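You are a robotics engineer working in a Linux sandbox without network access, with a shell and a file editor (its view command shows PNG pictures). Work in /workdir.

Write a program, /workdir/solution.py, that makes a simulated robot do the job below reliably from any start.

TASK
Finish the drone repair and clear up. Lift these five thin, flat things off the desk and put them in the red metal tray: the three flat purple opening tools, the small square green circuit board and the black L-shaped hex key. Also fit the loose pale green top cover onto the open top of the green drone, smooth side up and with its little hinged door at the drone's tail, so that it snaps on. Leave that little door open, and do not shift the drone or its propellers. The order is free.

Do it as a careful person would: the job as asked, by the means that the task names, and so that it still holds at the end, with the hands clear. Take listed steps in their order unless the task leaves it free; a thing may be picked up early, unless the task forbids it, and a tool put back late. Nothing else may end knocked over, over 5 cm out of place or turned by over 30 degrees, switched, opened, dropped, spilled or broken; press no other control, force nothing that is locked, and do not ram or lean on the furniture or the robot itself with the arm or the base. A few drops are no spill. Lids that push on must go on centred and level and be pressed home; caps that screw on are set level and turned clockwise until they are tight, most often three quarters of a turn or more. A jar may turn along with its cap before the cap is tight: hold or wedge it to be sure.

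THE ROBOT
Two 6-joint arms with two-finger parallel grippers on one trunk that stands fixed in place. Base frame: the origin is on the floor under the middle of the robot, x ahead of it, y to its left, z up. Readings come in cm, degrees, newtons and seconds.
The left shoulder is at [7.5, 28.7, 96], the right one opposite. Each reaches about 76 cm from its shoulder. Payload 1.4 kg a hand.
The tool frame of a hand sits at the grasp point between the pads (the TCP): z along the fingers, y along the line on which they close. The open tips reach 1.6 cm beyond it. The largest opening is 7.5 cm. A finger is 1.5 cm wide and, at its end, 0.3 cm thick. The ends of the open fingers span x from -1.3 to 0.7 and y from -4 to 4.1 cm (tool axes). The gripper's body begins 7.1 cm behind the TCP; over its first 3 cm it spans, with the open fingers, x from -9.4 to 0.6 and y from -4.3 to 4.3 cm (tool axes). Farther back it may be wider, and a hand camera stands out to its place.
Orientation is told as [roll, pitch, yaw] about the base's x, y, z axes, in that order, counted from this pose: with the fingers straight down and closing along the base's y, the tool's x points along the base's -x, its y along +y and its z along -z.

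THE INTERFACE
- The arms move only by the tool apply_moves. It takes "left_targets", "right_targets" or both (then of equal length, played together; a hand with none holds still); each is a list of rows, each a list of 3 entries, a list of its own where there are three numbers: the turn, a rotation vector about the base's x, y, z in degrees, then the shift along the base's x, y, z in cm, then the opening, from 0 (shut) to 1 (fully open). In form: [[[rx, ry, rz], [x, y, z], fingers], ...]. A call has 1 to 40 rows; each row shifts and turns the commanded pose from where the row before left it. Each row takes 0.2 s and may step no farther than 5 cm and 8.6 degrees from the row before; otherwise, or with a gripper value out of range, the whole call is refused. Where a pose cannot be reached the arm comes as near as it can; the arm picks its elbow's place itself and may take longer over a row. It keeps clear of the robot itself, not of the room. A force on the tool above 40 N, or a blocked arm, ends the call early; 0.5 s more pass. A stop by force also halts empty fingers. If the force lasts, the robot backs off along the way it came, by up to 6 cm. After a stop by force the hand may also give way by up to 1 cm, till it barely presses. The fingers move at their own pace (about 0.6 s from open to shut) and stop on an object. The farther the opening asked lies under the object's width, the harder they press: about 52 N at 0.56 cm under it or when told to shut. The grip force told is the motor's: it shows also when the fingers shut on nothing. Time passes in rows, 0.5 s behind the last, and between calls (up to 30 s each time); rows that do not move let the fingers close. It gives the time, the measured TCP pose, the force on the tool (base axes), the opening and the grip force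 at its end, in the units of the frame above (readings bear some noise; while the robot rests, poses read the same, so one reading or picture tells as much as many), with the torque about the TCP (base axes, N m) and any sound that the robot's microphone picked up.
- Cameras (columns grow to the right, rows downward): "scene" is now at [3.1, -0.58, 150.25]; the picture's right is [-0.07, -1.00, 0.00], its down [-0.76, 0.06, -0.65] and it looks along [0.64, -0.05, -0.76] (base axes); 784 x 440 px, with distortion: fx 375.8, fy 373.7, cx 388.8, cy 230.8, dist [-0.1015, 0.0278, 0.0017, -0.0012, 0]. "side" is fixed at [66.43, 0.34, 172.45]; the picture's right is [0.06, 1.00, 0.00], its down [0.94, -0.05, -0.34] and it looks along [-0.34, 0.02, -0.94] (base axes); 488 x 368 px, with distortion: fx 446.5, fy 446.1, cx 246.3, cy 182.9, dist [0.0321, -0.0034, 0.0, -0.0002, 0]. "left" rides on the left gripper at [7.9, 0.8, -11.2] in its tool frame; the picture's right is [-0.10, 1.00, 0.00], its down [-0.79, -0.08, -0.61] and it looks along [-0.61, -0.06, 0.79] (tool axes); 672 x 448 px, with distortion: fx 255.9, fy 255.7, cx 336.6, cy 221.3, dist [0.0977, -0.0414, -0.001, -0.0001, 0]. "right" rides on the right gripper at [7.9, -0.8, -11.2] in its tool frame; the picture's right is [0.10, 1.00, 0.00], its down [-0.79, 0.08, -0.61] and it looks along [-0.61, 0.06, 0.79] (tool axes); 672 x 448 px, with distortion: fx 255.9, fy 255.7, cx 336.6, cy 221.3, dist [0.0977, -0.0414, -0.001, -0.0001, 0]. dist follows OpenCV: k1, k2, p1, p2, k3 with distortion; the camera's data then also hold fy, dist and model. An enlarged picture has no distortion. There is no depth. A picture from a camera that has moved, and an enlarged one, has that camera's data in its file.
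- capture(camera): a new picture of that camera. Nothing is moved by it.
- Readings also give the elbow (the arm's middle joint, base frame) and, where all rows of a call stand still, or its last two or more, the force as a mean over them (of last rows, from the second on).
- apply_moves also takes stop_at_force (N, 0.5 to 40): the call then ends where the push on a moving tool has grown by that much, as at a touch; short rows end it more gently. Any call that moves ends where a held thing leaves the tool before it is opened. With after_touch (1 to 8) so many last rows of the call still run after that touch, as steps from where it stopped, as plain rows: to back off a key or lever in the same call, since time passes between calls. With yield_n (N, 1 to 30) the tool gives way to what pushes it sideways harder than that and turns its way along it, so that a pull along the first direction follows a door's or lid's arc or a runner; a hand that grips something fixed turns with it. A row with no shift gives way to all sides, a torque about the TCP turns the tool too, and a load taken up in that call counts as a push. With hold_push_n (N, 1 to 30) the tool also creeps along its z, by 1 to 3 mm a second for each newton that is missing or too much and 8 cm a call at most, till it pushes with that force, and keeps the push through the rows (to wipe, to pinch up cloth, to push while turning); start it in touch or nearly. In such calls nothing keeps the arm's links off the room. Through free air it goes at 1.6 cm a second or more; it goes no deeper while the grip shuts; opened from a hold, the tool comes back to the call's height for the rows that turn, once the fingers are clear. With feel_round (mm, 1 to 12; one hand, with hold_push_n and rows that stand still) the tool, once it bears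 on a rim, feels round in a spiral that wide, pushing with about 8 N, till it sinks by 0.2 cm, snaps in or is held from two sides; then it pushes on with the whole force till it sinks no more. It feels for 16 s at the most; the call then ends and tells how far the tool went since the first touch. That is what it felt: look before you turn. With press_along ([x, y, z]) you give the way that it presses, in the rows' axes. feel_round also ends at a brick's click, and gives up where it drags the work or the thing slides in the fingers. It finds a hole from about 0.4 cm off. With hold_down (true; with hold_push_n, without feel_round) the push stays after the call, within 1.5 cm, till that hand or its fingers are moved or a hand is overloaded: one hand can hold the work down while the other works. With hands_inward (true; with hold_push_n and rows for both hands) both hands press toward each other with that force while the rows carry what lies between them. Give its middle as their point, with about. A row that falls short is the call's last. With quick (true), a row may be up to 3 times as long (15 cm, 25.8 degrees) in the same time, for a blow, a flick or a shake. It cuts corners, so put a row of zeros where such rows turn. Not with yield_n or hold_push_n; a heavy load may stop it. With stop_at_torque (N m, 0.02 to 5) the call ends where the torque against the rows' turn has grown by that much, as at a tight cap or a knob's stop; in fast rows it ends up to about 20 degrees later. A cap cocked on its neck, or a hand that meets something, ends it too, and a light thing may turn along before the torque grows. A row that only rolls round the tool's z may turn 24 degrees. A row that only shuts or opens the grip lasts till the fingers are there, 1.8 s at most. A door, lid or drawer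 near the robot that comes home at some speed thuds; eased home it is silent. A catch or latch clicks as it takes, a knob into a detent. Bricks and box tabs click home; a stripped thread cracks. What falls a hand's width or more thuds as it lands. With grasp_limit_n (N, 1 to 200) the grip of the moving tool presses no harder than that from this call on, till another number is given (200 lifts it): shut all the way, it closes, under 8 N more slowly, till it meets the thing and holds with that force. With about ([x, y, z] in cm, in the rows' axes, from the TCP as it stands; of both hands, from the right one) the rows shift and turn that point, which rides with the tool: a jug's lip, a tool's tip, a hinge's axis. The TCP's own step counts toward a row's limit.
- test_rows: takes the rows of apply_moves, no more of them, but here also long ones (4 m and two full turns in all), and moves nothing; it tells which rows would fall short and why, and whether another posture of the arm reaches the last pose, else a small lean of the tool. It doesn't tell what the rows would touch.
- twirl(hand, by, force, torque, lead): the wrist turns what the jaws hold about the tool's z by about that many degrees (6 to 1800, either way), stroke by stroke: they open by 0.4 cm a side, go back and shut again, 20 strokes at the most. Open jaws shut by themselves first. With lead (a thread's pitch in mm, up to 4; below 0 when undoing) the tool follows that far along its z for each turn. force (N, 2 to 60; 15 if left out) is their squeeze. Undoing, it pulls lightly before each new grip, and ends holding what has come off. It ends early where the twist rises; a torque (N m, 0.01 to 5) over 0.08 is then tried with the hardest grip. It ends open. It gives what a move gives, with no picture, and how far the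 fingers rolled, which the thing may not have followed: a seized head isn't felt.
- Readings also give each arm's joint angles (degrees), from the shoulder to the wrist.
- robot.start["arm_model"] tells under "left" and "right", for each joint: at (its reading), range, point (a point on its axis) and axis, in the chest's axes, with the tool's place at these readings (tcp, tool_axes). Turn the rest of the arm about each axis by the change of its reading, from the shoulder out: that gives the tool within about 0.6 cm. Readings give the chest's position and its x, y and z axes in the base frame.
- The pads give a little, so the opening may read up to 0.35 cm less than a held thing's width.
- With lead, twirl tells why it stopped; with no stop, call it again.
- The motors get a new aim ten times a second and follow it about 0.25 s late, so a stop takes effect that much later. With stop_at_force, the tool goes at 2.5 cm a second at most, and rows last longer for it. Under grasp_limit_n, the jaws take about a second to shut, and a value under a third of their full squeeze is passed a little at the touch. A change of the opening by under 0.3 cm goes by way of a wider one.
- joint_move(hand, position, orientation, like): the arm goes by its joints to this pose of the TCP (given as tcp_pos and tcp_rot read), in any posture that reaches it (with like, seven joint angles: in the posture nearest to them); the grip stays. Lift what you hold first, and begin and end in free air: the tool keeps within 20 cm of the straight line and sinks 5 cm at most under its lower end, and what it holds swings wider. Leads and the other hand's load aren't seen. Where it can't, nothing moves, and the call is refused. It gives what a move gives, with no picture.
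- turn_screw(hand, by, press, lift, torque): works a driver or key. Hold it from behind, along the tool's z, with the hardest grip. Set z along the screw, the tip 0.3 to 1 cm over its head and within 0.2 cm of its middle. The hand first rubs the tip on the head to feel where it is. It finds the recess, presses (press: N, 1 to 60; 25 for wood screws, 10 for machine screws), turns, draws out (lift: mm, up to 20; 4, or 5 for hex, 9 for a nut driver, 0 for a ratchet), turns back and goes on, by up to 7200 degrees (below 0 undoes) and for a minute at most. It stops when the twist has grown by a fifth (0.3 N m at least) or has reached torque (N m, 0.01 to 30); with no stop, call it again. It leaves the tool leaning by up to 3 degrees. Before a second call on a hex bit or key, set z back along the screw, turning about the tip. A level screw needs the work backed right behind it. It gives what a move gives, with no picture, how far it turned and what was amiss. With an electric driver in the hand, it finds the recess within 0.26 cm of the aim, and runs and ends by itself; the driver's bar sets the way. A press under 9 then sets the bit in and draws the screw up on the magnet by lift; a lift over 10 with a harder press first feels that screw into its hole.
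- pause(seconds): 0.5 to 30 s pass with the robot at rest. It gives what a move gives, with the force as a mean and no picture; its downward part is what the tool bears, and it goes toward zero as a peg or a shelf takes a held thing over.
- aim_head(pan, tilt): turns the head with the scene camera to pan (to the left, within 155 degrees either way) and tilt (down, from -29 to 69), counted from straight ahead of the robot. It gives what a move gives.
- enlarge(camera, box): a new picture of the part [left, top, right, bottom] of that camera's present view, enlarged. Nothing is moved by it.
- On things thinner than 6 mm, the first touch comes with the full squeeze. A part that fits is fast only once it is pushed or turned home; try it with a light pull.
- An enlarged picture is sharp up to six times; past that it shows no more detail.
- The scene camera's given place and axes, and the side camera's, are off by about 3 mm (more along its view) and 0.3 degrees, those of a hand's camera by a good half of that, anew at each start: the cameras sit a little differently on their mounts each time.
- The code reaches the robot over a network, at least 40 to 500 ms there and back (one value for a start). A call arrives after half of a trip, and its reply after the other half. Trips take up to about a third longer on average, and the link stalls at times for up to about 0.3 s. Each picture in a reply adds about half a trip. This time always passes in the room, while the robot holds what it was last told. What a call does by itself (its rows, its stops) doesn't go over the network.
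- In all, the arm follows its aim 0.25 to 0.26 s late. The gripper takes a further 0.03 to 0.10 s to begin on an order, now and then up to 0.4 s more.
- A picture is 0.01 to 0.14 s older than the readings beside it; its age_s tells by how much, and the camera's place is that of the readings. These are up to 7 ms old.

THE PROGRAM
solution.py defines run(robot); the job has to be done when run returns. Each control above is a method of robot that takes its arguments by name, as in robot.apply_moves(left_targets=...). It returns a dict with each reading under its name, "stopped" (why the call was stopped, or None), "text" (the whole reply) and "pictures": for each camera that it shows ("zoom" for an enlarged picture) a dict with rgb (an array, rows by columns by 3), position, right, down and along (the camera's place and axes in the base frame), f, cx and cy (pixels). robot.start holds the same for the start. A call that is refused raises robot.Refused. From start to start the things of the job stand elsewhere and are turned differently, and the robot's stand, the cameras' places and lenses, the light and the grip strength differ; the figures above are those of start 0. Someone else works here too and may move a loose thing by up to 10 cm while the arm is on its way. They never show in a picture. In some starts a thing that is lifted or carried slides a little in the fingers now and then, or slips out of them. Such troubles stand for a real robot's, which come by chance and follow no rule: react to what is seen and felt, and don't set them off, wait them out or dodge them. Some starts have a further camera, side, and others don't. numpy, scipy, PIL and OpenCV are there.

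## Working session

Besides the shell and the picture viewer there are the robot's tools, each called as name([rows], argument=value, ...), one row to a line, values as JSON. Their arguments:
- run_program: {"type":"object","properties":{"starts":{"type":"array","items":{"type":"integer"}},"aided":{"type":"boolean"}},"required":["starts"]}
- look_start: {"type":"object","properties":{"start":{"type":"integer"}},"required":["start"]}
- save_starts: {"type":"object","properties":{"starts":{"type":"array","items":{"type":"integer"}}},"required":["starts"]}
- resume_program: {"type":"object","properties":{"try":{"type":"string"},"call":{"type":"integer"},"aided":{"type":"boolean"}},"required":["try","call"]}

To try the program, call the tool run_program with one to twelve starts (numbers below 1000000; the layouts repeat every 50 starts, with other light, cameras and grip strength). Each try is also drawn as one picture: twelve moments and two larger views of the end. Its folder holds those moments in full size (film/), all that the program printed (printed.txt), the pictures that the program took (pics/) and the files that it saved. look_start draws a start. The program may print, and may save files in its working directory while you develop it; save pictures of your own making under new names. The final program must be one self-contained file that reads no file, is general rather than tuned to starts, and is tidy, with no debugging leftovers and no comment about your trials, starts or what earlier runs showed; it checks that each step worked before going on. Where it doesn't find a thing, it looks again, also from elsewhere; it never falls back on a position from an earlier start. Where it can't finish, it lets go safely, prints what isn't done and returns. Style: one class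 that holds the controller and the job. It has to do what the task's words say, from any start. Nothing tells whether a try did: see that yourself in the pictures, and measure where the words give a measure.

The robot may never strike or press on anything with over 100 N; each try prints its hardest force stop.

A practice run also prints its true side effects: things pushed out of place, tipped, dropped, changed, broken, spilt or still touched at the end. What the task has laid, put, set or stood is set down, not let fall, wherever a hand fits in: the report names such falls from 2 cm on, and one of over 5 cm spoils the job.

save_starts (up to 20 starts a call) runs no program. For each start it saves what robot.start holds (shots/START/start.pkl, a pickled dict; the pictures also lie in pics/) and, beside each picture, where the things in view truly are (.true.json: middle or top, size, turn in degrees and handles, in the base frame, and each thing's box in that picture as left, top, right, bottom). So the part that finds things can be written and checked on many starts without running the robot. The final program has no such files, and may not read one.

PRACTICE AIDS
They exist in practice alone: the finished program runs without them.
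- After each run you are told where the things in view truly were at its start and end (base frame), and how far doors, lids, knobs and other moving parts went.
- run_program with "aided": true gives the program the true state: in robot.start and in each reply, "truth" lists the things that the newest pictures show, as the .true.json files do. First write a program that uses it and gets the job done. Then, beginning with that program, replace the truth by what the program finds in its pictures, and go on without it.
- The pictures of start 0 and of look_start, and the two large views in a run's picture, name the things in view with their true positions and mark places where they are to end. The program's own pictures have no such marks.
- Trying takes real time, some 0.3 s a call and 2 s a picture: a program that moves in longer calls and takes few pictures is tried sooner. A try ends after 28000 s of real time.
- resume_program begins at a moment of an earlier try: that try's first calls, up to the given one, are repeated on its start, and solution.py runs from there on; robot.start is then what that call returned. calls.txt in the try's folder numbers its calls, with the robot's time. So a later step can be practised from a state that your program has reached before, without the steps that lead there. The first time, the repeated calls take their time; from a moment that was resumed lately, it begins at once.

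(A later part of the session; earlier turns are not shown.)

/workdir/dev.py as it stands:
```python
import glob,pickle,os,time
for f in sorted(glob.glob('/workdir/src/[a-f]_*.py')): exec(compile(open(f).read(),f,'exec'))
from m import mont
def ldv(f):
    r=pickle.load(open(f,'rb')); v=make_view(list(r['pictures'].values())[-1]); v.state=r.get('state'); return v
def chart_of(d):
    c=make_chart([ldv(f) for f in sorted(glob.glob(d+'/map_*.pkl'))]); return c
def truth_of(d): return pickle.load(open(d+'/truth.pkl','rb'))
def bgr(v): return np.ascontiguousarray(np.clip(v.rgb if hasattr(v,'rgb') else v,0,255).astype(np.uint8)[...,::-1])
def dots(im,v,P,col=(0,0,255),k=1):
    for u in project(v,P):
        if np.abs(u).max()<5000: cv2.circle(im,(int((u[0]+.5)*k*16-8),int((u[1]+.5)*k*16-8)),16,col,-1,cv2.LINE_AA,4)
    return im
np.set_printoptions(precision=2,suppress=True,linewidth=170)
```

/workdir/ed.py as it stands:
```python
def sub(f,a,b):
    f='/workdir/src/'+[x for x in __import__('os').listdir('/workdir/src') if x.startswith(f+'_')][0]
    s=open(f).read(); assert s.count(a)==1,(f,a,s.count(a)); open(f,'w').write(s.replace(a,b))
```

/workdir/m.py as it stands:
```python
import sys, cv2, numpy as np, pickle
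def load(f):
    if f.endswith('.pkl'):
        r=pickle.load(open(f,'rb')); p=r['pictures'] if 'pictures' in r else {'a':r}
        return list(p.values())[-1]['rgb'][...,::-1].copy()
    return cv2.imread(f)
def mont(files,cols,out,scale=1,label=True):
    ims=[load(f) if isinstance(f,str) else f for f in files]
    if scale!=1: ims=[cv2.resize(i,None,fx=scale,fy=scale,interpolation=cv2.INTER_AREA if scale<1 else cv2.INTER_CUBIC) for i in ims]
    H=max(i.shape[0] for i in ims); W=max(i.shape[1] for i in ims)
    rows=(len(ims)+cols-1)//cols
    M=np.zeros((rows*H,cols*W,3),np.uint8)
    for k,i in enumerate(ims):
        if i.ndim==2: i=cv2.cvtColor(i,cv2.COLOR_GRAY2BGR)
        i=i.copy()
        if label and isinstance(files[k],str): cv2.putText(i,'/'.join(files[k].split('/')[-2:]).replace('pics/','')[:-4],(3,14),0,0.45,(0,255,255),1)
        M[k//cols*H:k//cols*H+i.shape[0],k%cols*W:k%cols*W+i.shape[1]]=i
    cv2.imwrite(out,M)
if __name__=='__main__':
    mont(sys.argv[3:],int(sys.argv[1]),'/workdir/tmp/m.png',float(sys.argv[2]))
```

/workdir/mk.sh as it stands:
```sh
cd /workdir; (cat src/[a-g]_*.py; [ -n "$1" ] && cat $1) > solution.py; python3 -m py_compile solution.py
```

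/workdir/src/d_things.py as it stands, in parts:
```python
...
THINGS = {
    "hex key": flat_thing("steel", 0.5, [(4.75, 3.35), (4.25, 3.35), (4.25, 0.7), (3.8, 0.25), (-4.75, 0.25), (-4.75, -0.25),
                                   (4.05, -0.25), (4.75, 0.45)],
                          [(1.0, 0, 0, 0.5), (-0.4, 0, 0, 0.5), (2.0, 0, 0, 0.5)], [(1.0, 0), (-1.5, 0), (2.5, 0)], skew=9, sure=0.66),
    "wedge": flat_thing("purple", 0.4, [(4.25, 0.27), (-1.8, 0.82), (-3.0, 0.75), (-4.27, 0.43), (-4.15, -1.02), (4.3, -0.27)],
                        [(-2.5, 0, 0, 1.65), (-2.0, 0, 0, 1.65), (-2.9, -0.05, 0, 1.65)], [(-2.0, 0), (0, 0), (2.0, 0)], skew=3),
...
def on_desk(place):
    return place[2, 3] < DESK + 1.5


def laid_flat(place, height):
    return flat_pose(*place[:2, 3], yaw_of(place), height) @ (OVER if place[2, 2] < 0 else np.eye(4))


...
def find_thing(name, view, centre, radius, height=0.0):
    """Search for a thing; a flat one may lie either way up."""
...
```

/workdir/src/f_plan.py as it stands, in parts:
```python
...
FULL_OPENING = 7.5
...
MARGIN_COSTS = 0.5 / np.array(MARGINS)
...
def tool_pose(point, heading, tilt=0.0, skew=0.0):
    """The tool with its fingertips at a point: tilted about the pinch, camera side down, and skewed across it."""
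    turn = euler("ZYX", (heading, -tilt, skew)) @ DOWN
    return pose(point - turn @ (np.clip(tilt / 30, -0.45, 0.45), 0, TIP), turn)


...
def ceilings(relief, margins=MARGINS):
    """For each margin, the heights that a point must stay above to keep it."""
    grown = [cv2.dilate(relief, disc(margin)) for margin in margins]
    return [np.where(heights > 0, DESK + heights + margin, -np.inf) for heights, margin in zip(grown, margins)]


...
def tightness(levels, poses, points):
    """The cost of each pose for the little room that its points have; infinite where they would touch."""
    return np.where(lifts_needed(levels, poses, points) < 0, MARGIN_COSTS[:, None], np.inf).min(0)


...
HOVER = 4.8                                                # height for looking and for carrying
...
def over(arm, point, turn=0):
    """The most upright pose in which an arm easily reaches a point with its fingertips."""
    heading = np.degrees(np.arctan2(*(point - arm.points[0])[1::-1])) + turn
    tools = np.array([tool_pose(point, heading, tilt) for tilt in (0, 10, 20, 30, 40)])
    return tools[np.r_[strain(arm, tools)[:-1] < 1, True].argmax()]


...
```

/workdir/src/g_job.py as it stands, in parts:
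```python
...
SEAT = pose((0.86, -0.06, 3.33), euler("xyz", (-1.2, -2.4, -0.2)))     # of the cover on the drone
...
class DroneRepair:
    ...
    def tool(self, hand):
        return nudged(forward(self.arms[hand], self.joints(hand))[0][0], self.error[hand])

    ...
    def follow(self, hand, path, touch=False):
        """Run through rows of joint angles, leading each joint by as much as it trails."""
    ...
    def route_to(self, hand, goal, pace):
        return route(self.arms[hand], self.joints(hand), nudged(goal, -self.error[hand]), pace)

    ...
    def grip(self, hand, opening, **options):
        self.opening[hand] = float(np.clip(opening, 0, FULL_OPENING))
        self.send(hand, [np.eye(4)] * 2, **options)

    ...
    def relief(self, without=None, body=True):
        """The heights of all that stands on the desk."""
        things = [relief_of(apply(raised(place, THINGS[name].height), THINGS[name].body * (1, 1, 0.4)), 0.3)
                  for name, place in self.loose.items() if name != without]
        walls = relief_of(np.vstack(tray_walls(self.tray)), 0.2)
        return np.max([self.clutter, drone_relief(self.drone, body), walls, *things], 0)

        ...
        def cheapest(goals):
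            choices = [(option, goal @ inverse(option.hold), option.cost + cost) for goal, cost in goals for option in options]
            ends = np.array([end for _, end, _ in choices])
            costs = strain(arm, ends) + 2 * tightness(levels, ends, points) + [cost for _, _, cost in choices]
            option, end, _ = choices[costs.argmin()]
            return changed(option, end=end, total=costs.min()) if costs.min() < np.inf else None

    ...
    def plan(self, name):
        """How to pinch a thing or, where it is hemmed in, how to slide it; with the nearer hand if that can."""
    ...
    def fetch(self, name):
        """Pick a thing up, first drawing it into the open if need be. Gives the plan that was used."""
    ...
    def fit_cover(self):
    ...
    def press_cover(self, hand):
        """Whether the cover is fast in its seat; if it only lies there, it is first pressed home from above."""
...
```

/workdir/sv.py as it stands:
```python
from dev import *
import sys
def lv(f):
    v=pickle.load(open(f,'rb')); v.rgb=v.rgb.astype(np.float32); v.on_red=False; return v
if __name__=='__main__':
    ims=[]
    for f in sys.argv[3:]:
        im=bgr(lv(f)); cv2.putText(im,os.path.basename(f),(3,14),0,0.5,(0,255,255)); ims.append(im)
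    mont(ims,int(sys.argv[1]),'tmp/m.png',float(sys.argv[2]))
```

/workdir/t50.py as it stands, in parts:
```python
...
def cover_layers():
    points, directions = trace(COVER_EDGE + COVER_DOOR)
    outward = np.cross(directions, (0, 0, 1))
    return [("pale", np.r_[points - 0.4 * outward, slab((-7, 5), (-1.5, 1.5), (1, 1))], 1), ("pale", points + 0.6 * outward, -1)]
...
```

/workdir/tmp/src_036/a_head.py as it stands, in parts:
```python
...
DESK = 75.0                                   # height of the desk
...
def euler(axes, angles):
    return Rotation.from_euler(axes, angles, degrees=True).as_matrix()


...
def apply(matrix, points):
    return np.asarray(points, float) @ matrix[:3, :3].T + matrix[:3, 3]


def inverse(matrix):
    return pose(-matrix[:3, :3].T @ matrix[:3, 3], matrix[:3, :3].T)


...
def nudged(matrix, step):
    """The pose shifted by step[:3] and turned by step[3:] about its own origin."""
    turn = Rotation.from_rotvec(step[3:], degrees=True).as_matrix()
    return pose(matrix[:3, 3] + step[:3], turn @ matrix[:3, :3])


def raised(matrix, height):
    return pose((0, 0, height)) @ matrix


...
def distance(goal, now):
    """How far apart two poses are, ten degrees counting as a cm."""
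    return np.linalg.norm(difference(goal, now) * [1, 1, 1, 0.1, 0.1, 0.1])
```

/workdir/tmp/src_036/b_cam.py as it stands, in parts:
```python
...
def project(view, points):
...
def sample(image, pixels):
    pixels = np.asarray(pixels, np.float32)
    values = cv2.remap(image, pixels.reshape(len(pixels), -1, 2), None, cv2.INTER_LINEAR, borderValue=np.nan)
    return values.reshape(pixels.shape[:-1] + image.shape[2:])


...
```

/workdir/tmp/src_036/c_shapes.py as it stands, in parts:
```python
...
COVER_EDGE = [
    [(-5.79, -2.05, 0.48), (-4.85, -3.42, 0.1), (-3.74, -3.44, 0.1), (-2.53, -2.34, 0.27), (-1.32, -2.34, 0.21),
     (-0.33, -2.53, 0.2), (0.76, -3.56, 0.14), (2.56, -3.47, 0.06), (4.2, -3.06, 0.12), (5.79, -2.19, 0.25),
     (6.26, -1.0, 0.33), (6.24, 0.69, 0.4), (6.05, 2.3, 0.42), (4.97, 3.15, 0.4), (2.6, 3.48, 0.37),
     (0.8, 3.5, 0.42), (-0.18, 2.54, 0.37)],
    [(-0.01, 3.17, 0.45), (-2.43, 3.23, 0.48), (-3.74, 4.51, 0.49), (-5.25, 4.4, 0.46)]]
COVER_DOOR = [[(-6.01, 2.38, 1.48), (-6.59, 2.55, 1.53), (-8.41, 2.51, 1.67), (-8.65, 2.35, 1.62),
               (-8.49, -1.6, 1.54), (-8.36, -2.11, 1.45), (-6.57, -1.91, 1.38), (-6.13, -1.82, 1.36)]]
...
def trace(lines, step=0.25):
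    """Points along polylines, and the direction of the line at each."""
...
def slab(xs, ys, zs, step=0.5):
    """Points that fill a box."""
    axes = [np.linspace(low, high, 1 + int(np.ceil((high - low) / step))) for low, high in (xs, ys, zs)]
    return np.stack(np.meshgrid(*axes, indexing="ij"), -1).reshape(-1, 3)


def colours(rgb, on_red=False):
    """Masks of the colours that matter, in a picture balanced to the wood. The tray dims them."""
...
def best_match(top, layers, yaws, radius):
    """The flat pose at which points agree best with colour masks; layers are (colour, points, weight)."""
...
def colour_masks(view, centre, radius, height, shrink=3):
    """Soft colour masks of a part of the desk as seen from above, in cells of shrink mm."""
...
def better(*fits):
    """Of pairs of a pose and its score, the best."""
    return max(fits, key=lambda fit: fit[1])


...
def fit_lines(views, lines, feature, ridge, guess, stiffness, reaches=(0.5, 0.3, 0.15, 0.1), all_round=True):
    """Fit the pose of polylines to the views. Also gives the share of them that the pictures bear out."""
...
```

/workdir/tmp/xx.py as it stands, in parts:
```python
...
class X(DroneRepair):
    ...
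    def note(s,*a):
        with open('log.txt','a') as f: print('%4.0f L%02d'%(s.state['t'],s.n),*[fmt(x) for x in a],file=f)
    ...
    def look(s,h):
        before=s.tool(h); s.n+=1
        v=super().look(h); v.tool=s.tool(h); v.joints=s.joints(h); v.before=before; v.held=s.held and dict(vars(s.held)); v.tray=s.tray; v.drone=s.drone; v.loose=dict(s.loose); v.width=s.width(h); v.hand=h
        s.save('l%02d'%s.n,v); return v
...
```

```bash
cd /workdir; cat src/f_plan.py; cat x16.py; cat t22.py
```

```text
# ---------------------------------------------------------------- the gripper and the room it has

FULL_OPENING = 7.5
TIP = 1.6                                                  # from the TCP to the ends of the fingers
MARGINS = (0.1, 0.25, 0.45, 0.7, 1.1)                      # the grades in which room is measured
MARGIN_COSTS = 0.5 / np.array(MARGINS)
RELIEF_CELL = 0.1
DESK_FACE = 1.0                                            # how much of the desk's front face the map shows
WRIST = np.r_[slab((-9.4, 0.6), (-5.5, 5.5), (-7.1, -7.1), 1.5), slab((6.2, 9.6), (-3, 3), (-9.9, -9.9), 1.5),
              slab((11, 11), (-3, 3), (-11.7, -11.7), 1.5)]


def finger_points(shut, opening, swell=0.0):
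    """What the finger on the tool's +y sweeps between two openings."""
    slices = []
    for up in (-swell, 0.4, 0.9, 1.5, 2.1, 2.8, 3.5, 4.3, 5.2, 6.2, 7.4, 8.7):
        outside = opening / 2 + np.interp(up, (0, 2.5, 4.5, 6.8), (0.3, 0.7, 1.5, 2.6))
        slices.append(slab((-0.5 - up - swell, 0.6 + swell), (shut / 2 - swell, outside + swell), (TIP - up, TIP - up),
                           0.45 + up / 8))
    return np.vstack(slices)


def gripper_points(shut, opening):
    finger = finger_points(shut, opening)
    return np.r_[finger, finger * (1, -1, 1), WRIST]


def gripper_solids(tool, opening):
    """Convex parts of the gripper, a little swollen, as its camera sees them."""
    finger = finger_points(opening, opening, 0.2)
    parts = [finger[finger[:, 2] > -2], finger[finger[:, 2] < -1]]
    parts += [part * (1, -1, 1) for part in parts] + [slab((-9.4, 1.2), (-6, 6), (-13, -6.8), 3)]
    return [apply(tool, part) for part in parts]


def tool_pose(point, heading, tilt=0.0, skew=0.0):
    """The tool with its fingertips at a point: tilted about the pinch, camera side down, and skewed across it."""
    turn = euler("ZYX", (heading, -tilt, skew)) @ DOWN
    return pose(point - turn @ (np.clip(tilt / 30, -0.45, 0.45), 0, TIP), turn)


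def cells_of(points):
    """Row and column of points in a relief."""
    cells = np.round((MAP_CORNER - points[..., :2]) / RELIEF_CELL).astype(int)
    return cells[..., 0].clip(0, MAP_SHAPE[0] // 2 - 1), cells[..., 1].clip(0, MAP_SHAPE[1] // 2 - 1)


def disc(radius):
    return cv2.getStructuringElement(cv2.MORPH_ELLIPSE, (2 * round(radius / RELIEF_CELL) + 1,) * 2)


def relief_of(points, radius):
    """A map of heights above the desk, from the points that stand there."""
    relief = np.zeros((MAP_SHAPE[0] // 2, MAP_SHAPE[1] // 2), np.float32)
    cells, reach = cells_of(points), round(radius / RELIEF_CELL)
    np.maximum.at(relief, cells, points[:, 2] - DESK)
    box = tuple(slice(max(0, index.min() - reach), index.max() + reach + 1) for index in cells)
    relief[box] = cv2.dilate(relief[box], disc(radius))
    return relief


def drone_relief(drone, body=True):
    blades = np.array(DRONE_BLADES)
    middles = blades + np.diff(blades, axis=1) * [[0.1], [-0.25]]
    parts = [(trace(blades, 0.1)[0], 0.4, 0.2), (trace(middles, 0.1)[0], 0.75, 0.2),
             (trace(DRONE_MOTORS, 0.1)[0], 1.0, 0.6), (trace(DRONE_ARMS, 0.1)[0], 0.6, 0.4)]
    if body:
        parts += [(trace(DRONE_RIM, 0.1)[0], 0.5, 0.1), (slab((-5.8, 6.2), (-1.5, 1.5), (4, 4)), 1.2, 1.0)]
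    return np.max([relief_of(apply(raised(drone, above), points), radius) for points, radius, above in parts], 0)


def tray_walls(tray):
    x, y = TRAY_HALF
    spans = [((-x, x), (side * y,) * 2) for side in (-1, 1)] + [((side * x,) * 2, (-y, y)) for side in (-1, 1)]
    return [apply(tray, np.r_[slab(xs, ys, (0.3, 0.3), 0.1), slab(xs, ys, (TRAY_HEIGHT,) * 2, 0.1)]) for xs, ys in spans]


def inside_tray(view, tray):
    """The view with all blanked out but the inside of the tray."""
    opening = hiding(changed(view, hidden=None), [apply(tray, slab((-6, 6), (-4.8, 4.8), (TRAY_HEIGHT,) * 2, 2))])
    return changed(view, hidden=view.hidden | (1 - opening.hidden), on_red=True)


def outside_tray(view, tray):
    return hiding(view, [apply(tray, slab((-6.4, 6.4), (-5.2, 5.2), (0, TRAY_HEIGHT), 4))])


def in_tray(tray, points):
    return (np.abs(apply(inverse(tray), points)[..., :2]) < TRAY_HALF).all(-1)


def study_desk(chart):
    """The x of the desk's front edge, and a relief of the large things that stand at the back."""
    masks = colours(chart.rgb[::2, ::2])
    edge = MAP_CORNER[0] - RELIEF_CELL * np.flatnonzero(masks["wood"][:, 60:-60].mean(1) > 0.4).max() + DESK_FACE
    relief = np.zeros(masks["wood"].shape, np.float32)
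    for colour, height in (("blue", 0.6), ("grey", 2.6)):
        solid = cv2.morphologyEx(masks[colour].astype(np.uint8), cv2.MORPH_CLOSE, disc(0.3))
        solid &= cv2.dilate(cv2.erode(solid, disc(3.0)), disc(4.0))
        for outline in cv2.findContours(solid, cv2.RETR_EXTERNAL, cv2.CHAIN_APPROX_SIMPLE)[0]:
            if cv2.contourArea(outline) > 25 / RELIEF_CELL ** 2:
                cv2.fillConvexPoly(relief, cv2.convexHull(outline), height)
    relief[cells_of(np.array([edge + 3, 0]))[0]:] = 0
    return edge, relief


def ceilings(relief, margins=MARGINS):
    """For each margin, the heights that a point must stay above to keep it."""
    grown = [cv2.dilate(relief, disc(margin)) for margin in margins]
    return [np.where(heights > 0, DESK + heights + margin, -np.inf) for heights, margin in zip(grown, margins)]


def carried(poses, points):
    poses = np.asarray(poses)
    return points @ poses[:, :3, :3].transpose(0, 2, 1) + poses[:, None, :3, 3]


def lifts_needed(levels, poses, points):
    """For each margin and each pose, how far its points must be raised to keep that margin."""
    places = carried(poses, points)
    cells = cells_of(places)
    return np.array([(level[cells] - places[..., 2]).max(1) for level in levels])


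def tightness(levels, poses, points):
    """The cost of each pose for the little room that its points have; infinite where they would touch."""
    return np.where(lifts_needed(levels, poses, points) < 0, MARGIN_COSTS[:, None], np.inf).min(0)


# ---------------------------------------------------------------- planning

RELEASE = 0.8                                              # how much the fingers open to let go
HOVER = 4.8                                                # height for looking and for carrying
TILTS = (-15, 0, 10, 20, 30, 40)


def heading_of(place, direction):
    along = place[:3, :3] @ euler("z", direction)[:, 0]
    return np.degrees(np.arctan2(along[1], along[0]))


def strain(arm, tools):
    """The cost of each pose for how far the arm must stretch; infinite where it cannot reach."""
    joints, reached = solve(arm, tools)
    return np.where(reached, (np.maximum(LEAST_BEND + 22 - joints[:, 2], 0) / 8) ** 2, np.inf)


def over(arm, point, turn=0):
    """The most upright pose in which an arm easily reaches a point with its fingertips."""
    heading = np.degrees(np.arctan2(*(point - arm.points[0])[1::-1])) + turn
    tools = np.array([tool_pose(point, heading, tilt) for tilt in (0, 10, 20, 30, 40)])
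    return tools[np.r_[strain(arm, tools)[:-1] < 1, True].argmax()]


def repeats(hold, tried):
    return sum(distance(hold, earlier) < 0.7 for earlier in tried)


def pinch_options(name, place, arm, levels, edge, tried):
    """Ways to pinch a thing where it lies, the best first; holds that were tried before come later."""
    thing, options = THINGS[name], []
    for rank, (x, y, direction, width) in enumerate(thing.pinches):
        point = np.r_[apply(place, (x, y, 0))[:2], max(place[2, 3], DESK)]
        tilts = TILTS[:-1] if name == "cover" else TILTS
        ways = list(product(heading_of(place, direction) + np.array([0, 180]), tilts, {0, thing.skew, -thing.skew}))
        lead = (thing.height / 4, 0, 0)                    # the fingers widen away from the camera
        tools = np.array([tool_pose(point - euler("z", way[0]) @ lead, *way) for way in ways])
        awkward = strain(arm, tools) + [0.2 * rank + (tilt / 25) ** 2 + 0.8 * bool(skew) for _, tilt, skew in ways]
        for slack in (1.8, 1.1):
            opening = width + slack
            tips = carried(tools, np.array([(0, side * opening / 2, TIP) for side in (-1, 1)]))
            overhang = np.clip(edge + 0.5 - tips[..., 0], 0, 1)
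            overhang[tips[..., 2] > tips[:, ::-1, 2] + 0.1] *= 0.3     # the higher finger cannot catch on the edge
            costs = awkward + 0.9 / slack + tightness(levels, tools, gripper_points(width, opening)) + 6 * overhang.sum(1)
            options += [SimpleNamespace(cost=cost + repeats(inverse(tool) @ place, tried), tool=tool,
                                        hold=inverse(tool) @ place, width=width, opening=opening, shift=None)
                        for cost, tool in zip(costs, tools) if cost < 8]
    return sorted(options, key=lambda option: option.cost)


def touch_options(name, place, arm, levels, edge, tried):
    """Ways to set the fingertips on a thing, behind one that would roll, or loosely round the cover's waist."""
    thing, options = THINGS[name], []
    _, _, direction, width = thing.pinches[0]
    if name == "cover":                                    # pressed from above, it may tip up against the drone
        options = [changed(pinch, cost=pinch.cost - 2, hook=np.zeros(3), cage=width + 0.3,
                           points=gripper_points(width, pinch.opening))
                   for pinch in pinch_options(name, place, arm, levels, edge, [])]
    for (rank, (x, y)), turn in product(enumerate(thing.touches), range(0, 360, 30)):
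        heading = heading_of(place, direction) + turn
        hook = euler("z", heading)[:, 0] * (thing.rolls and turn in (90, 270))
        point = apply(place, (x, y, 0)) + (1.1 * hook if hook.any() else (0, 0, thing.height))
        apart = turn in (90, 270) or turn in (0, 180) and width > 2.5      # tips apart keep it from turning
        effort = 0.5 * rank + 3 * (thing.rolls and not hook.any())
        for opening, skews in [(1.5 if width > 2.5 else 2.2, [0])] * apart + [(0.3, (0, 12, -12, 24, -24))]:
            ways = list(product(TILTS, skews))
            tools = np.array([tool_pose(point, heading, *way) for way in ways])
            points = gripper_points(opening, opening)
            costs = strain(arm, tools) + [effort + (opening < 1) + (tilt / 25) ** 2 + (skew / 18) ** 2 for tilt, skew in ways]
            options += [SimpleNamespace(cost=cost + 2 * repeats(inverse(tool) @ place, tried), tool=tool, hook=hook,
                                        hold=inverse(tool) @ place, opening=opening, cage=None, points=points)
                        for cost, tool in zip(costs + tightness(levels, tools, points), tools) if cost < 11]
    return sorted(options, key=lambda option: option.cost)


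def slide_headings(name, place, drone):
    """Any way, unless a rear motor rests on the cover: a pull across the diagonal would swing the drone round."""
    feet = apply(drone, np.array(DRONE_MOTORS)[:, 1])
    for foot, far_leg in zip(feet[2:], feet[1::-1]):
        if name == "cover" and np.linalg.norm((apply(place, THINGS[name].body) - foot)[:, :2], axis=1).min() < 0.7:
            return np.degrees(np.arctan2(*(foot - far_leg)[1::-1])) + np.array([-8, 0, 8])
    return range(0, 360, 15)


def slide_options(name, place, arm, relief, edge, tried, headings):
    """Ways to draw a thing into the open or nearer to the arm, each with how much that eases its lot."""
    levels, body = ceilings(relief), apply(place, THINGS[name].body)
    gaps = RELIEF_CELL * cv2.distanceTransform(np.uint8(relief == 0), cv2.DIST_L2, 5)
    touches = touch_options(name, place, arm, levels, edge, tried)

    def trouble(shift):
        crowding = [np.mean(np.exp(-gaps[cells_of(body + share * shift)] / 0.6)) for share in np.linspace(0, 1, 7)]
        end = body + shift
        return (30 * max(crowding) + 10 * np.mean(crowding) + max(0, 3.5 - gaps[cells_of(end)].min())
                + 0.5 * max(0, np.linalg.norm((end.mean(0) - arm.points[0])[:2]) - 45)
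                + 2 * max(0, edge + 1.5 - end[:, 0].min()) + 0.1 * np.linalg.norm(shift))

    shifts = [euler("z", angle) @ (length, 0, 0) for angle in headings for length in (2.5, 4, 6, 9, 13)]
    for shift in sorted(shifts, key=trouble)[:20]:
        best = SimpleNamespace(cost=12)
        for touch in [touch for touch in touches if touch.hook @ shift <= -0.8 * touch.hook.any() * np.linalg.norm(shift)][:60]:
            if touch.cost < best.cost:
                tools = np.array([pose(share * shift) @ touch.tool for share in np.linspace(0, 1, 7)])
                cost = touch.cost + tightness(levels, tools[1:], touch.points).max()
                if cost < best.cost and (cost := cost + strain(arm, tools[-1])[0]) < best.cost:
                    best = changed(touch, cost=cost, shift=shift, gain=trouble(0 * shift) - trouble(shift))
        if best.cost < 12:
            yield best


def berths_in(tray, arm, headings=range(0, 360, 15), step=1.0):
    """The poses with the fingertips on the tray's floor that the arm reaches, and the strain of each."""
    points = apply(tray, slab((-4.5, 4.5), (-3, 3), (TRAY_FLOOR, TRAY_FLOOR), step))
    upright = np.array([tool_pose(np.zeros(3), heading, tilt) for heading in headings for tilt in TILTS])
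    tools = np.concatenate([pose(point) @ upright for point in points])
    costs = strain(arm, tools)
    return tools[costs < np.inf], costs[costs < np.inf]


def best_berth(name, hold, width, berths, tray, levels, pile):
    """The cost and the tool pose at which to let go of a thing; as low as there is room for."""
    points = np.r_[apply(hold, THINGS[name].body), [(0, 0, TIP)]]
    tools, costs = berths
    lean = np.degrees(np.arccos(np.abs((tools @ hold)[:, 2, 2]).clip(0, 1)))
    fitting = (lean < 24) & in_tray(tray, carried(tools, points)).all(1)
    tools, costs, lean = tools[fitting], costs[fitting], lean[fitting]
    if not len(tools):
        return np.inf, None
    places = carried(tools, points)
    below = pile[cells_of(places)]
    tools[:, 2, 3] += (DESK + TRAY_FLOOR + below - places[..., 2]).max(1)
    falls = lifts_needed(levels, tools, np.r_[points, gripper_points(width, width + RELEASE)]).clip(0)
    costs = (np.where(falls < 2.8, 2 * falls + falls ** 2, np.inf) + MARGIN_COSTS[:, None]
             + costs + (lean / 15) ** 2 + 3 * below.mean(1) + below.max(1))
    margin, best = np.unravel_index(costs.argmin(), costs.shape)
    return costs[margin, best], raised(tools[best], falls[margin, best])

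class Y(X):
    verbose=False
    def tr(s,msg):
        T={t['name']:t for t in s.robot.capture(camera='left')['truth']}
        if 'camera drone' in T: s.D=T['camera drone']
        R=euler('z',s.D['yaw']+90); o=[]
        for n,ref in(('drone top cover',(0.78,0.42,79.0)),('battery door',(-6.25,0.09,79.5))):
            if n in T: o.append(np.round((np.array(T[n]['centre'])-(*s.D['centre'][:2],0))@R-ref,2))
        s.note('TRUE',msg,s.snapped,*o,s.D['centre'][:2],s.D['yaw'])
    def send(s,h,*a,**k):
        super().send(h,*a,**k)
        if s.verbose and s.held: s.note('ERR',pp(inverse(s.drone@SEAT)@s.tool(h)@s.held.hold),s.snapped)
    def creep(s,h,g):
        s.tr('high'); s.note('ERR',pp(inverse(s.drone@SEAT)@s.tool(h)@s.held.hold)); s.verbose=True; super().creep(h,g); s.tr('crept'); s.verbose=False
    def release(s):
        super().release(); s.tr('released')
def run(robot):
    s=Y(robot); s.take_stock()
    try: s.fit_cover()
    except RuntimeError as e: print('Setback',e)
    s.tr('end'); print(s.seated)
    s.clear_hands()
# looks with tray and drone drawn where they are believed to be: t22.py cols scale run n...
from sv import *
import sys
ims=[]
for n in sys.argv[4:]:
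    v=lv(f'runs/{sys.argv[3]}/l{int(n):02d}.v'); im=bgr(255*(v.rgb/255).clip(0,1)**0.8)
    dots(im,v,apply(v.tray,trace(TRAY_RIM,0.6)[0]),(255,255,0)); dots(im,v,apply(v.drone,trace(DRONE_RIM+DRONE_ARMS+DRONE_BLADES,0.6)[0]),(0,0,255))
    if v.held: dots(im,v,apply(v.tool@v.held['hold'],THINGS[v.held['name']].body),(0,255,255))
    cv2.putText(im,n,(3,24),0,0.9,(0,255,255),2); ims.append(im)
mont(ims,int(sys.argv[1]),'tmp/m.png',float(sys.argv[2]))
```

```bash
cd /workdir; cat >> dev.py <<'E'
def pp(T): return ' '.join('%.2f'%x for x in T[:3,3])+' | '+' '.join('%.1f'%x for x in Rotation.from_matrix(T[:3,:3]).as_euler('xyz',degrees=True))
E
python3 t50.py; ls runs/039_start62 | head -80 | tr '\n' ' '
```

```text
-1.35 204 40.43 28.21 78.39 | -1.6 -12.2 -24.4 -> 41.17 28.66 77.09 | 2.7 -26.5 -33.1 0.88
-1.32 178 40.27 28.16 78.76 | 50.6 -3.9 -24.7 -> 41.20 28.81 77.08 | 40.8 -7.7 -26.5 0.35
-1.34 113 40.89 28.57 77.63 | 46.0 -7.8 -27.1 -> 41.23 28.88 77.01 | 53.2 -9.5 -24.3 0.51
-1.44 238 40.95 28.52 77.51 | 0.3 -24.8 -31.6 -> 41.17 28.66 77.09 | 2.7 -26.5 -33.1 0.88
-1.46 379 41.15 28.66 77.09 | 1.7 -23.6 -30.9 -> 41.17 28.66 77.09 | 2.7 -26.5 -33.1 0.88
3.456547737121582
calls.txt chart00.v chart49.v chart51.v chart53.v chart55.v chart57.v chart59.v film film.png l01.v l02.v l03.v l04.v l05.v l06.v l07.v l08.v l09.v l10.v l11.v l12.v l13.v l14.v l15.v l16.v l17.v l18.v l19.v l20.v l21.v l22.v l23.v l24.v l25.v l26.v l27.v l28.v l29.v l30.v l31.v l32.v l33.v l34.v l35.v l36.v l37.v l38.v l39.v l40.v l41.v l42.v l43.v l44.v l45.v l46.v l47.v l48.v l49.v l50.v l51.v l52.v l53.v l54.v l55.v l56.v l57.v l58.v l59.v l60.v log.txt pics printed.txt solution.py 
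```

View /workdir/tmp/m.png

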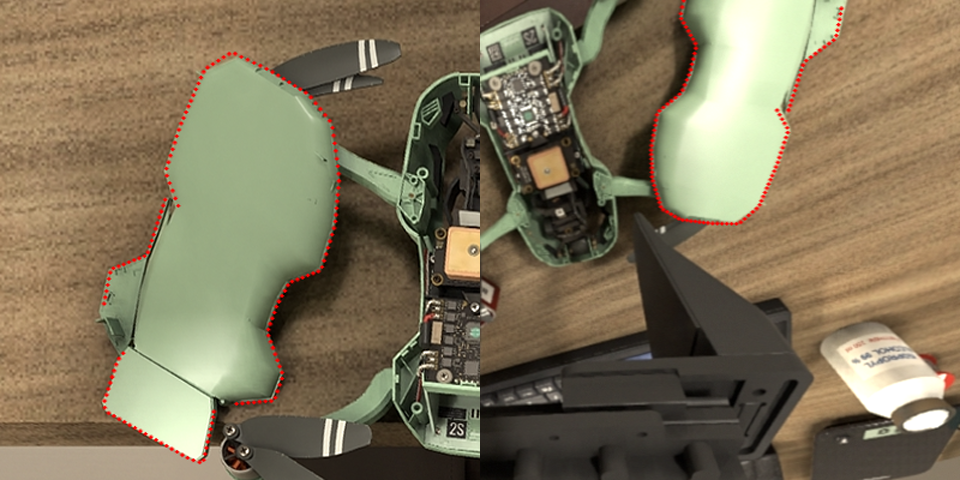

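```bash
cd /workdir; cp -r src tmp/src_039; cat ed.py; grep -h "spot cover" runs/03[4-9]*/log.txt | python3 -c "
import sys,re,numpy as np
A=np.array([[float(x) for x in re.findall(r'-?\d+\.\d+',l)] for l in sys.stdin])
A=A[A[:,3]<76.5]
print(len(A)); print(np.percentile(A[:,[0,3,4,5]],[0,2,10,50,90,98,100],axis=0))"; grep -n "SETBACK\|stock cover\|EVENT" runs/039_start62/log.txt | cut -c1-170 | tail -20
```

```text
def sub(f,a,b):
    f='/workdir/src/'+[x for x in __import__('os').listdir('/workdir/src') if x.startswith(f+'_')][0]
    s=open(f).read(); assert s.count(a)==1,(f,a,s.count(a)); open(f,'w').write(s.replace(a,b))
109
[[ 2.00000e-02  7.47800e+01 -1.80000e+00 -2.30000e+00]
 [ 6.78000e-01  7.48100e+01 -1.00000e+00 -9.84000e-01]
 [ 7.60000e-01  7.48500e+01 -6.00000e-01 -3.00000e-01]
 [ 9.00000e-01  7.50000e+01 -2.00000e-01  0.00000e+00]
 [ 9.80000e-01  7.50800e+01  2.00000e-01  4.00000e-01]
 [ 9.98400e-01  7.51184e+01  1.25200e+00  6.00000e-01]
 [ 1.00000e+00  7.51400e+01  1.90000e+00  1.30000e+00]]
8:   5 L00 stock cover 0.75 [47.00 34.37 75.00 | 0.0 -0.1 -87.4]
92: 522 L49 EVENT None stopped in row 17 (left hand): the held thing left the tool; the commanded pose is now the measured one 41.98 24.44 84.59 h-32 t19 s5
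93: 522 L49 SETBACK the left arm stopped in row 17 (left hand): the held thing left the tool; the commanded pose is now the measured one
95: 554 L50 stock cover 0.75 [39.88 28.45 78.33 | 0.0 -0.0 -18.2]
97: 563 L51 SETBACK the cover is not seen on the drone
99: 599 L52 stock cover 0.76 [39.89 28.45 78.33 | 0.0 -0.0 -18.2]
101: 608 L53 SETBACK the cover is not seen on the drone
103: 643 L54 stock cover 0.75 [39.89 28.45 78.33 | 0.0 -0.0 -18.2]
105: 652 L55 SETBACK the cover is not seen on the drone
107: 685 L56 stock cover 0.75 [39.89 28.45 78.33 | 0.0 -0.0 -18.1]
109: 693 L57 SETBACK the cover is not seen on the drone
111: 726 L58 stock cover 0.73 [39.89 28.45 78.33 | 0.0 -0.0 -18.1]
113: 736 L59 SETBACK the cover is not seen on the drone
115: 769 L60 stock cover 0.73 [39.90 28.45 78.33 | 0.0 -0.0 -18.2]
```

```bash
cd /workdir; cat > tmp/e1.py <<'E'
from ed import sub
sub('c','''NEARLY_LEVEL = np.array([0.01, 0.01, 0.1, 0.02, 0.02, 0.002])
''','''NEARLY_LEVEL = np.array([0.01, 0.01, 0.1, 0.02, 0.02, 0.002])
ANY_SLANT = np.array([0.01, 0.01, 0.01, 0.002, 0.002, 0.002])
''')
sub('c','''def find_cover(view, centre, radius, height=0.0):
    top = colour_masks(view, centre, radius, height + 0.5)
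    points, directions = trace(COVER_EDGE + COVER_DOOR)
    outward = np.cross(directions, (0, 0, 1))
    layers = [("pale", np.r_[points - 0.4 * outward, slab((-7, 5), (-1.5, 1.5), (0, 0))], 1),
              ("pale", points + 0.6 * outward, -1)]
    score, guess = best_match(top, layers, range(0, 360, 5), 11)
    found, share = fit_cover([view], raised(guess, height))
    return found, share * (score > 0.5)
''','''def cover_layers():
    points, directions = trace(COVER_EDGE + COVER_DOOR)
    outward = np.cross(directions, (0, 0, 1))
    return [("pale", np.r_[points - 0.4 * outward, slab((-7, 5), (-1.5, 1.5), (1, 1))], 1),
            ("pale", points + 0.6 * outward, -1)]


def fit_fallen_cover(views, guess):
    """Fit the cover at whatever slant it lies: first by its colour, then by its edge."""
    layers, masks = cover_layers(), []
    for view in views:
        blur = 0.3 * view.lens[0, 0] / np.linalg.norm((view.pose - guess)[:3, 3])
        masks.append(cv2.GaussianBlur(np.where(view.hidden, np.float32(0.5), colours(view.rgb)["pale"]), (0, 0), blur))

    def placed(step):
        return guess @ nudged(np.eye(4), step * (1, 1, 1, 10, 10, 10))

    def misfit(step):
        return -sum(weight * np.nan_to_num(sample(mask, project(view, apply(placed(step), points))), nan=0.5).mean()
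                    for view, mask in zip(views, masks) for _, points, weight in layers)

    steps = [minimize(misfit, np.r_[0, 0, 0, slant, 0], method="Powell", options={"xtol": 0.05, "ftol": 0.003}).x
             for slant in ((0, 0), (0, 2.5), (0, -2.5), (2.5, 0), (-2.5, 0))]
    return better(*[fit_lines(views, COVER_EDGE + COVER_DOOR, greenness, False, placed(step), ANY_SLANT, all_round=False)
                    for step in [np.zeros(6)] + steps])


def find_cover(view, centre, radius, height=0.0, fit=fit_cover):
    top = colour_masks(view, centre, radius, height + 0.5)
    score, guess = best_match(top, cover_layers(), range(0, 360, 5), 11)
    found, share = fit([view], raised(guess, height))
    return found, share * (score > 0.5)
''')
sub('d','''    return place[2, 3] < DESK + 1.5
''','''    return place[2, 3] < DESK + 0.6 and abs(place[2, 2]) > 0.993
''')
sub('f','''    thing, options = THINGS[name], []
    for rank, (x, y, direction, width) in enumerate(thing.pinches):
        point = np.r_[apply(place, (x, y, 0))[:2], max(place[2, 3], DESK)]
''','''    thing, options, level = THINGS[name], [], laid_flat(place, DESK)
    perch = np.eye(4) if on_desk(place) else place @ inverse(level)
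    for rank, (x, y, direction, width) in enumerate(thing.pinches):
        point = apply(level, (x, y, 0))
''')
sub('f','''        tools = np.array([tool_pose(point - euler("z", way[0]) @ lead, *way) for way in ways])
        awkward''','''        tools = perch @ np.array([tool_pose(point - euler("z", way[0]) @ lead, *way) for way in ways])
        awkward''')
sub('g','''        for centre in centres:
            if fit[1] < 0.8:
                fit = better(fit, find_thing(name, view, centre, radius))
        return fit
''','''        for centre in centres:
            if fit[1] < 0.8:
                fit = better(fit, find_thing(name, view, centre, radius))
        if name == "cover" and self.holds[name] and fit[1] < 0.55:
            fit = better(fit, find_cover(view, centres[0], radius, 2, fit_fallen_cover))
        return fit
''')
sub('g','''        if not options or not on_desk(place):
            return options[0] if options else None
        if tightness(ceilings(self.relief(name)), [place], THINGS[name].body)[0] > MARGIN_COSTS[2]:
            return None
''','''        hemmed_in = tightness(ceilings(self.relief(name)), [place], THINGS[name].body)[0] > MARGIN_COSTS[2]
        if not options or on_desk(place) and hemmed_in:
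            return None
''')
sub('g','''        seats = [(self.drone @ SEAT @ pose''','''        if not on_desk(place):
            return cheapest([(self.homes[name], 0)])
        seats = [(self.drone @ SEAT @ pose''')
sub('g','''        if not on_desk(self.loose["cover"]):
            if self.press_cover("left"):
                return
            self.fetch("cover")
''','''        if self.holds["cover"] and not self.snapped:
            self.examine_cover("left")
        if not on_desk(self.loose["cover"]):
            if distance(self.drone @ SEAT, self.loose["cover"]) < 2.5 and self.press_cover("left"):
                return
            self.fetch("cover")
''')
sub('g','''    def look_past_cover(self):''','''    def examine_cover(self, hand):
        """Find how the cover has come to lie."""
        self.travel(hand, over(self.arms[hand], apply(raised(self.loose["cover"], HOVER + 2), (-1, 0, 0))), FULL_OPENING)
        place, score = fit_fallen_cover([self.chart, self.look(hand)], self.loose["cover"])
        self.note('examined', score, place, inverse(self.drone @ SEAT) @ place)
        if score < 0.35:
            raise RuntimeError("the cover is no longer where it was")
        self.loose["cover"] = place

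    def look_past_cover(self):''')
sub('g','''        hold = plan.hold.copy()  ''','''        if name == "cover" and self.snapped:
            self.grip(hand, plan.opening)
            raise RuntimeError("the cover has snapped on under the fingers")
        hold = plan.hold.copy()  ''')
sub('g','''        place = self.loose.pop(name)
        if on_desk(place):
            self.homes[name] = place
''','''        place = self.loose.pop(name)
''')
sub('g','''            self.holds[name].append(plan.hold)
''','''            self.holds[name].append(plan.hold)
            if on_desk(self.loose[name]):
                self.homes[name] = laid_flat(self.loose[name], DESK)
''')
sub('g','''self.width(hand) > 0.12 and name in self.homes and not (name == "cover" and self.snapped):''','''self.width(hand) > 0.12 and not (name == "cover" and self.snapped):''')
sub('g','''        elif place[0, 3] < self.edge + 4:                        #''','''        elif place[0, 3] < self.edge + 4:                      #''')
E
python3 tmp/e1.py 2>&1 || PYTHONPATH=. python3 tmp/e1.py
cat > x19.py <<'E'

class Y(X):
    dropped=False
    def missing(s): return [n for n in super().missing() if n=='cover']
    def travel(s,h,goal,opening=None):
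        if s.held and not s.dropped and np.linalg.norm((goal-s.tool(h))[:2,3])>6:
            s.dropped=True
            share=np.random.default_rng(int(s.drone[0,3]*1000)).uniform(0.35,1.0)
            real=s.line
            def line(hh,g,pace=2.5,touch=False):
                if np.linalg.norm((g-s.tool(h))[:2,3])<6: return real(hh,g,pace,touch)
                p=s.route_to(hh,g,pace); s.follow(hh,p[:max(1,int(share*len(p)))])
                s.note('DROP',share,s.tool(h)@s.held.hold); s.held=None; s.grip(h,7.5)
                raise RuntimeError('dropped on purpose')
            s.line=line
            try: super().travel(h,goal,opening)
            finally: del s.line
        super().travel(h,goal,opening)
def run(robot):
    s=Y(robot); s.run(); print('snapped',s.snapped,'t',s.state['t'])
E
cat xdbg.py x19.py > tmp/xx.py; sh mk.sh tmp/xx.py; python3 t43.py cover 5 12 17 2>&1 | tail
```

```text
5 cover left 47.59 31.06 75.00 h92 t-0 s0 op7.2 cost 1.0/3.2 -> 43.73 14.15 78.27 h-99 t-2 s1 cpu 0
12    cover left SLIDE 47.04 36.81 75.00 h-87 t-0 s0 by [1.04 3.86 0.  ]
12 cover left 48.09 40.29 75.22 h-87 t30 s-0 op7.2 cost 2.4/4.6 -> 39.28 19.51 78.48 h-4 t32 s-2 cpu 4
17    cover left SLIDE 47.79 26.14 75.00 h92 t-0 s0 by [3.81 4.63 0.  ]
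17 cover left 51.59 31.03 75.22 h-88 t30 s-0 op7.2 cost 2.4/6.4 -> 39.74 9.88 78.48 h-83 t32 s-2 cpu 4
```

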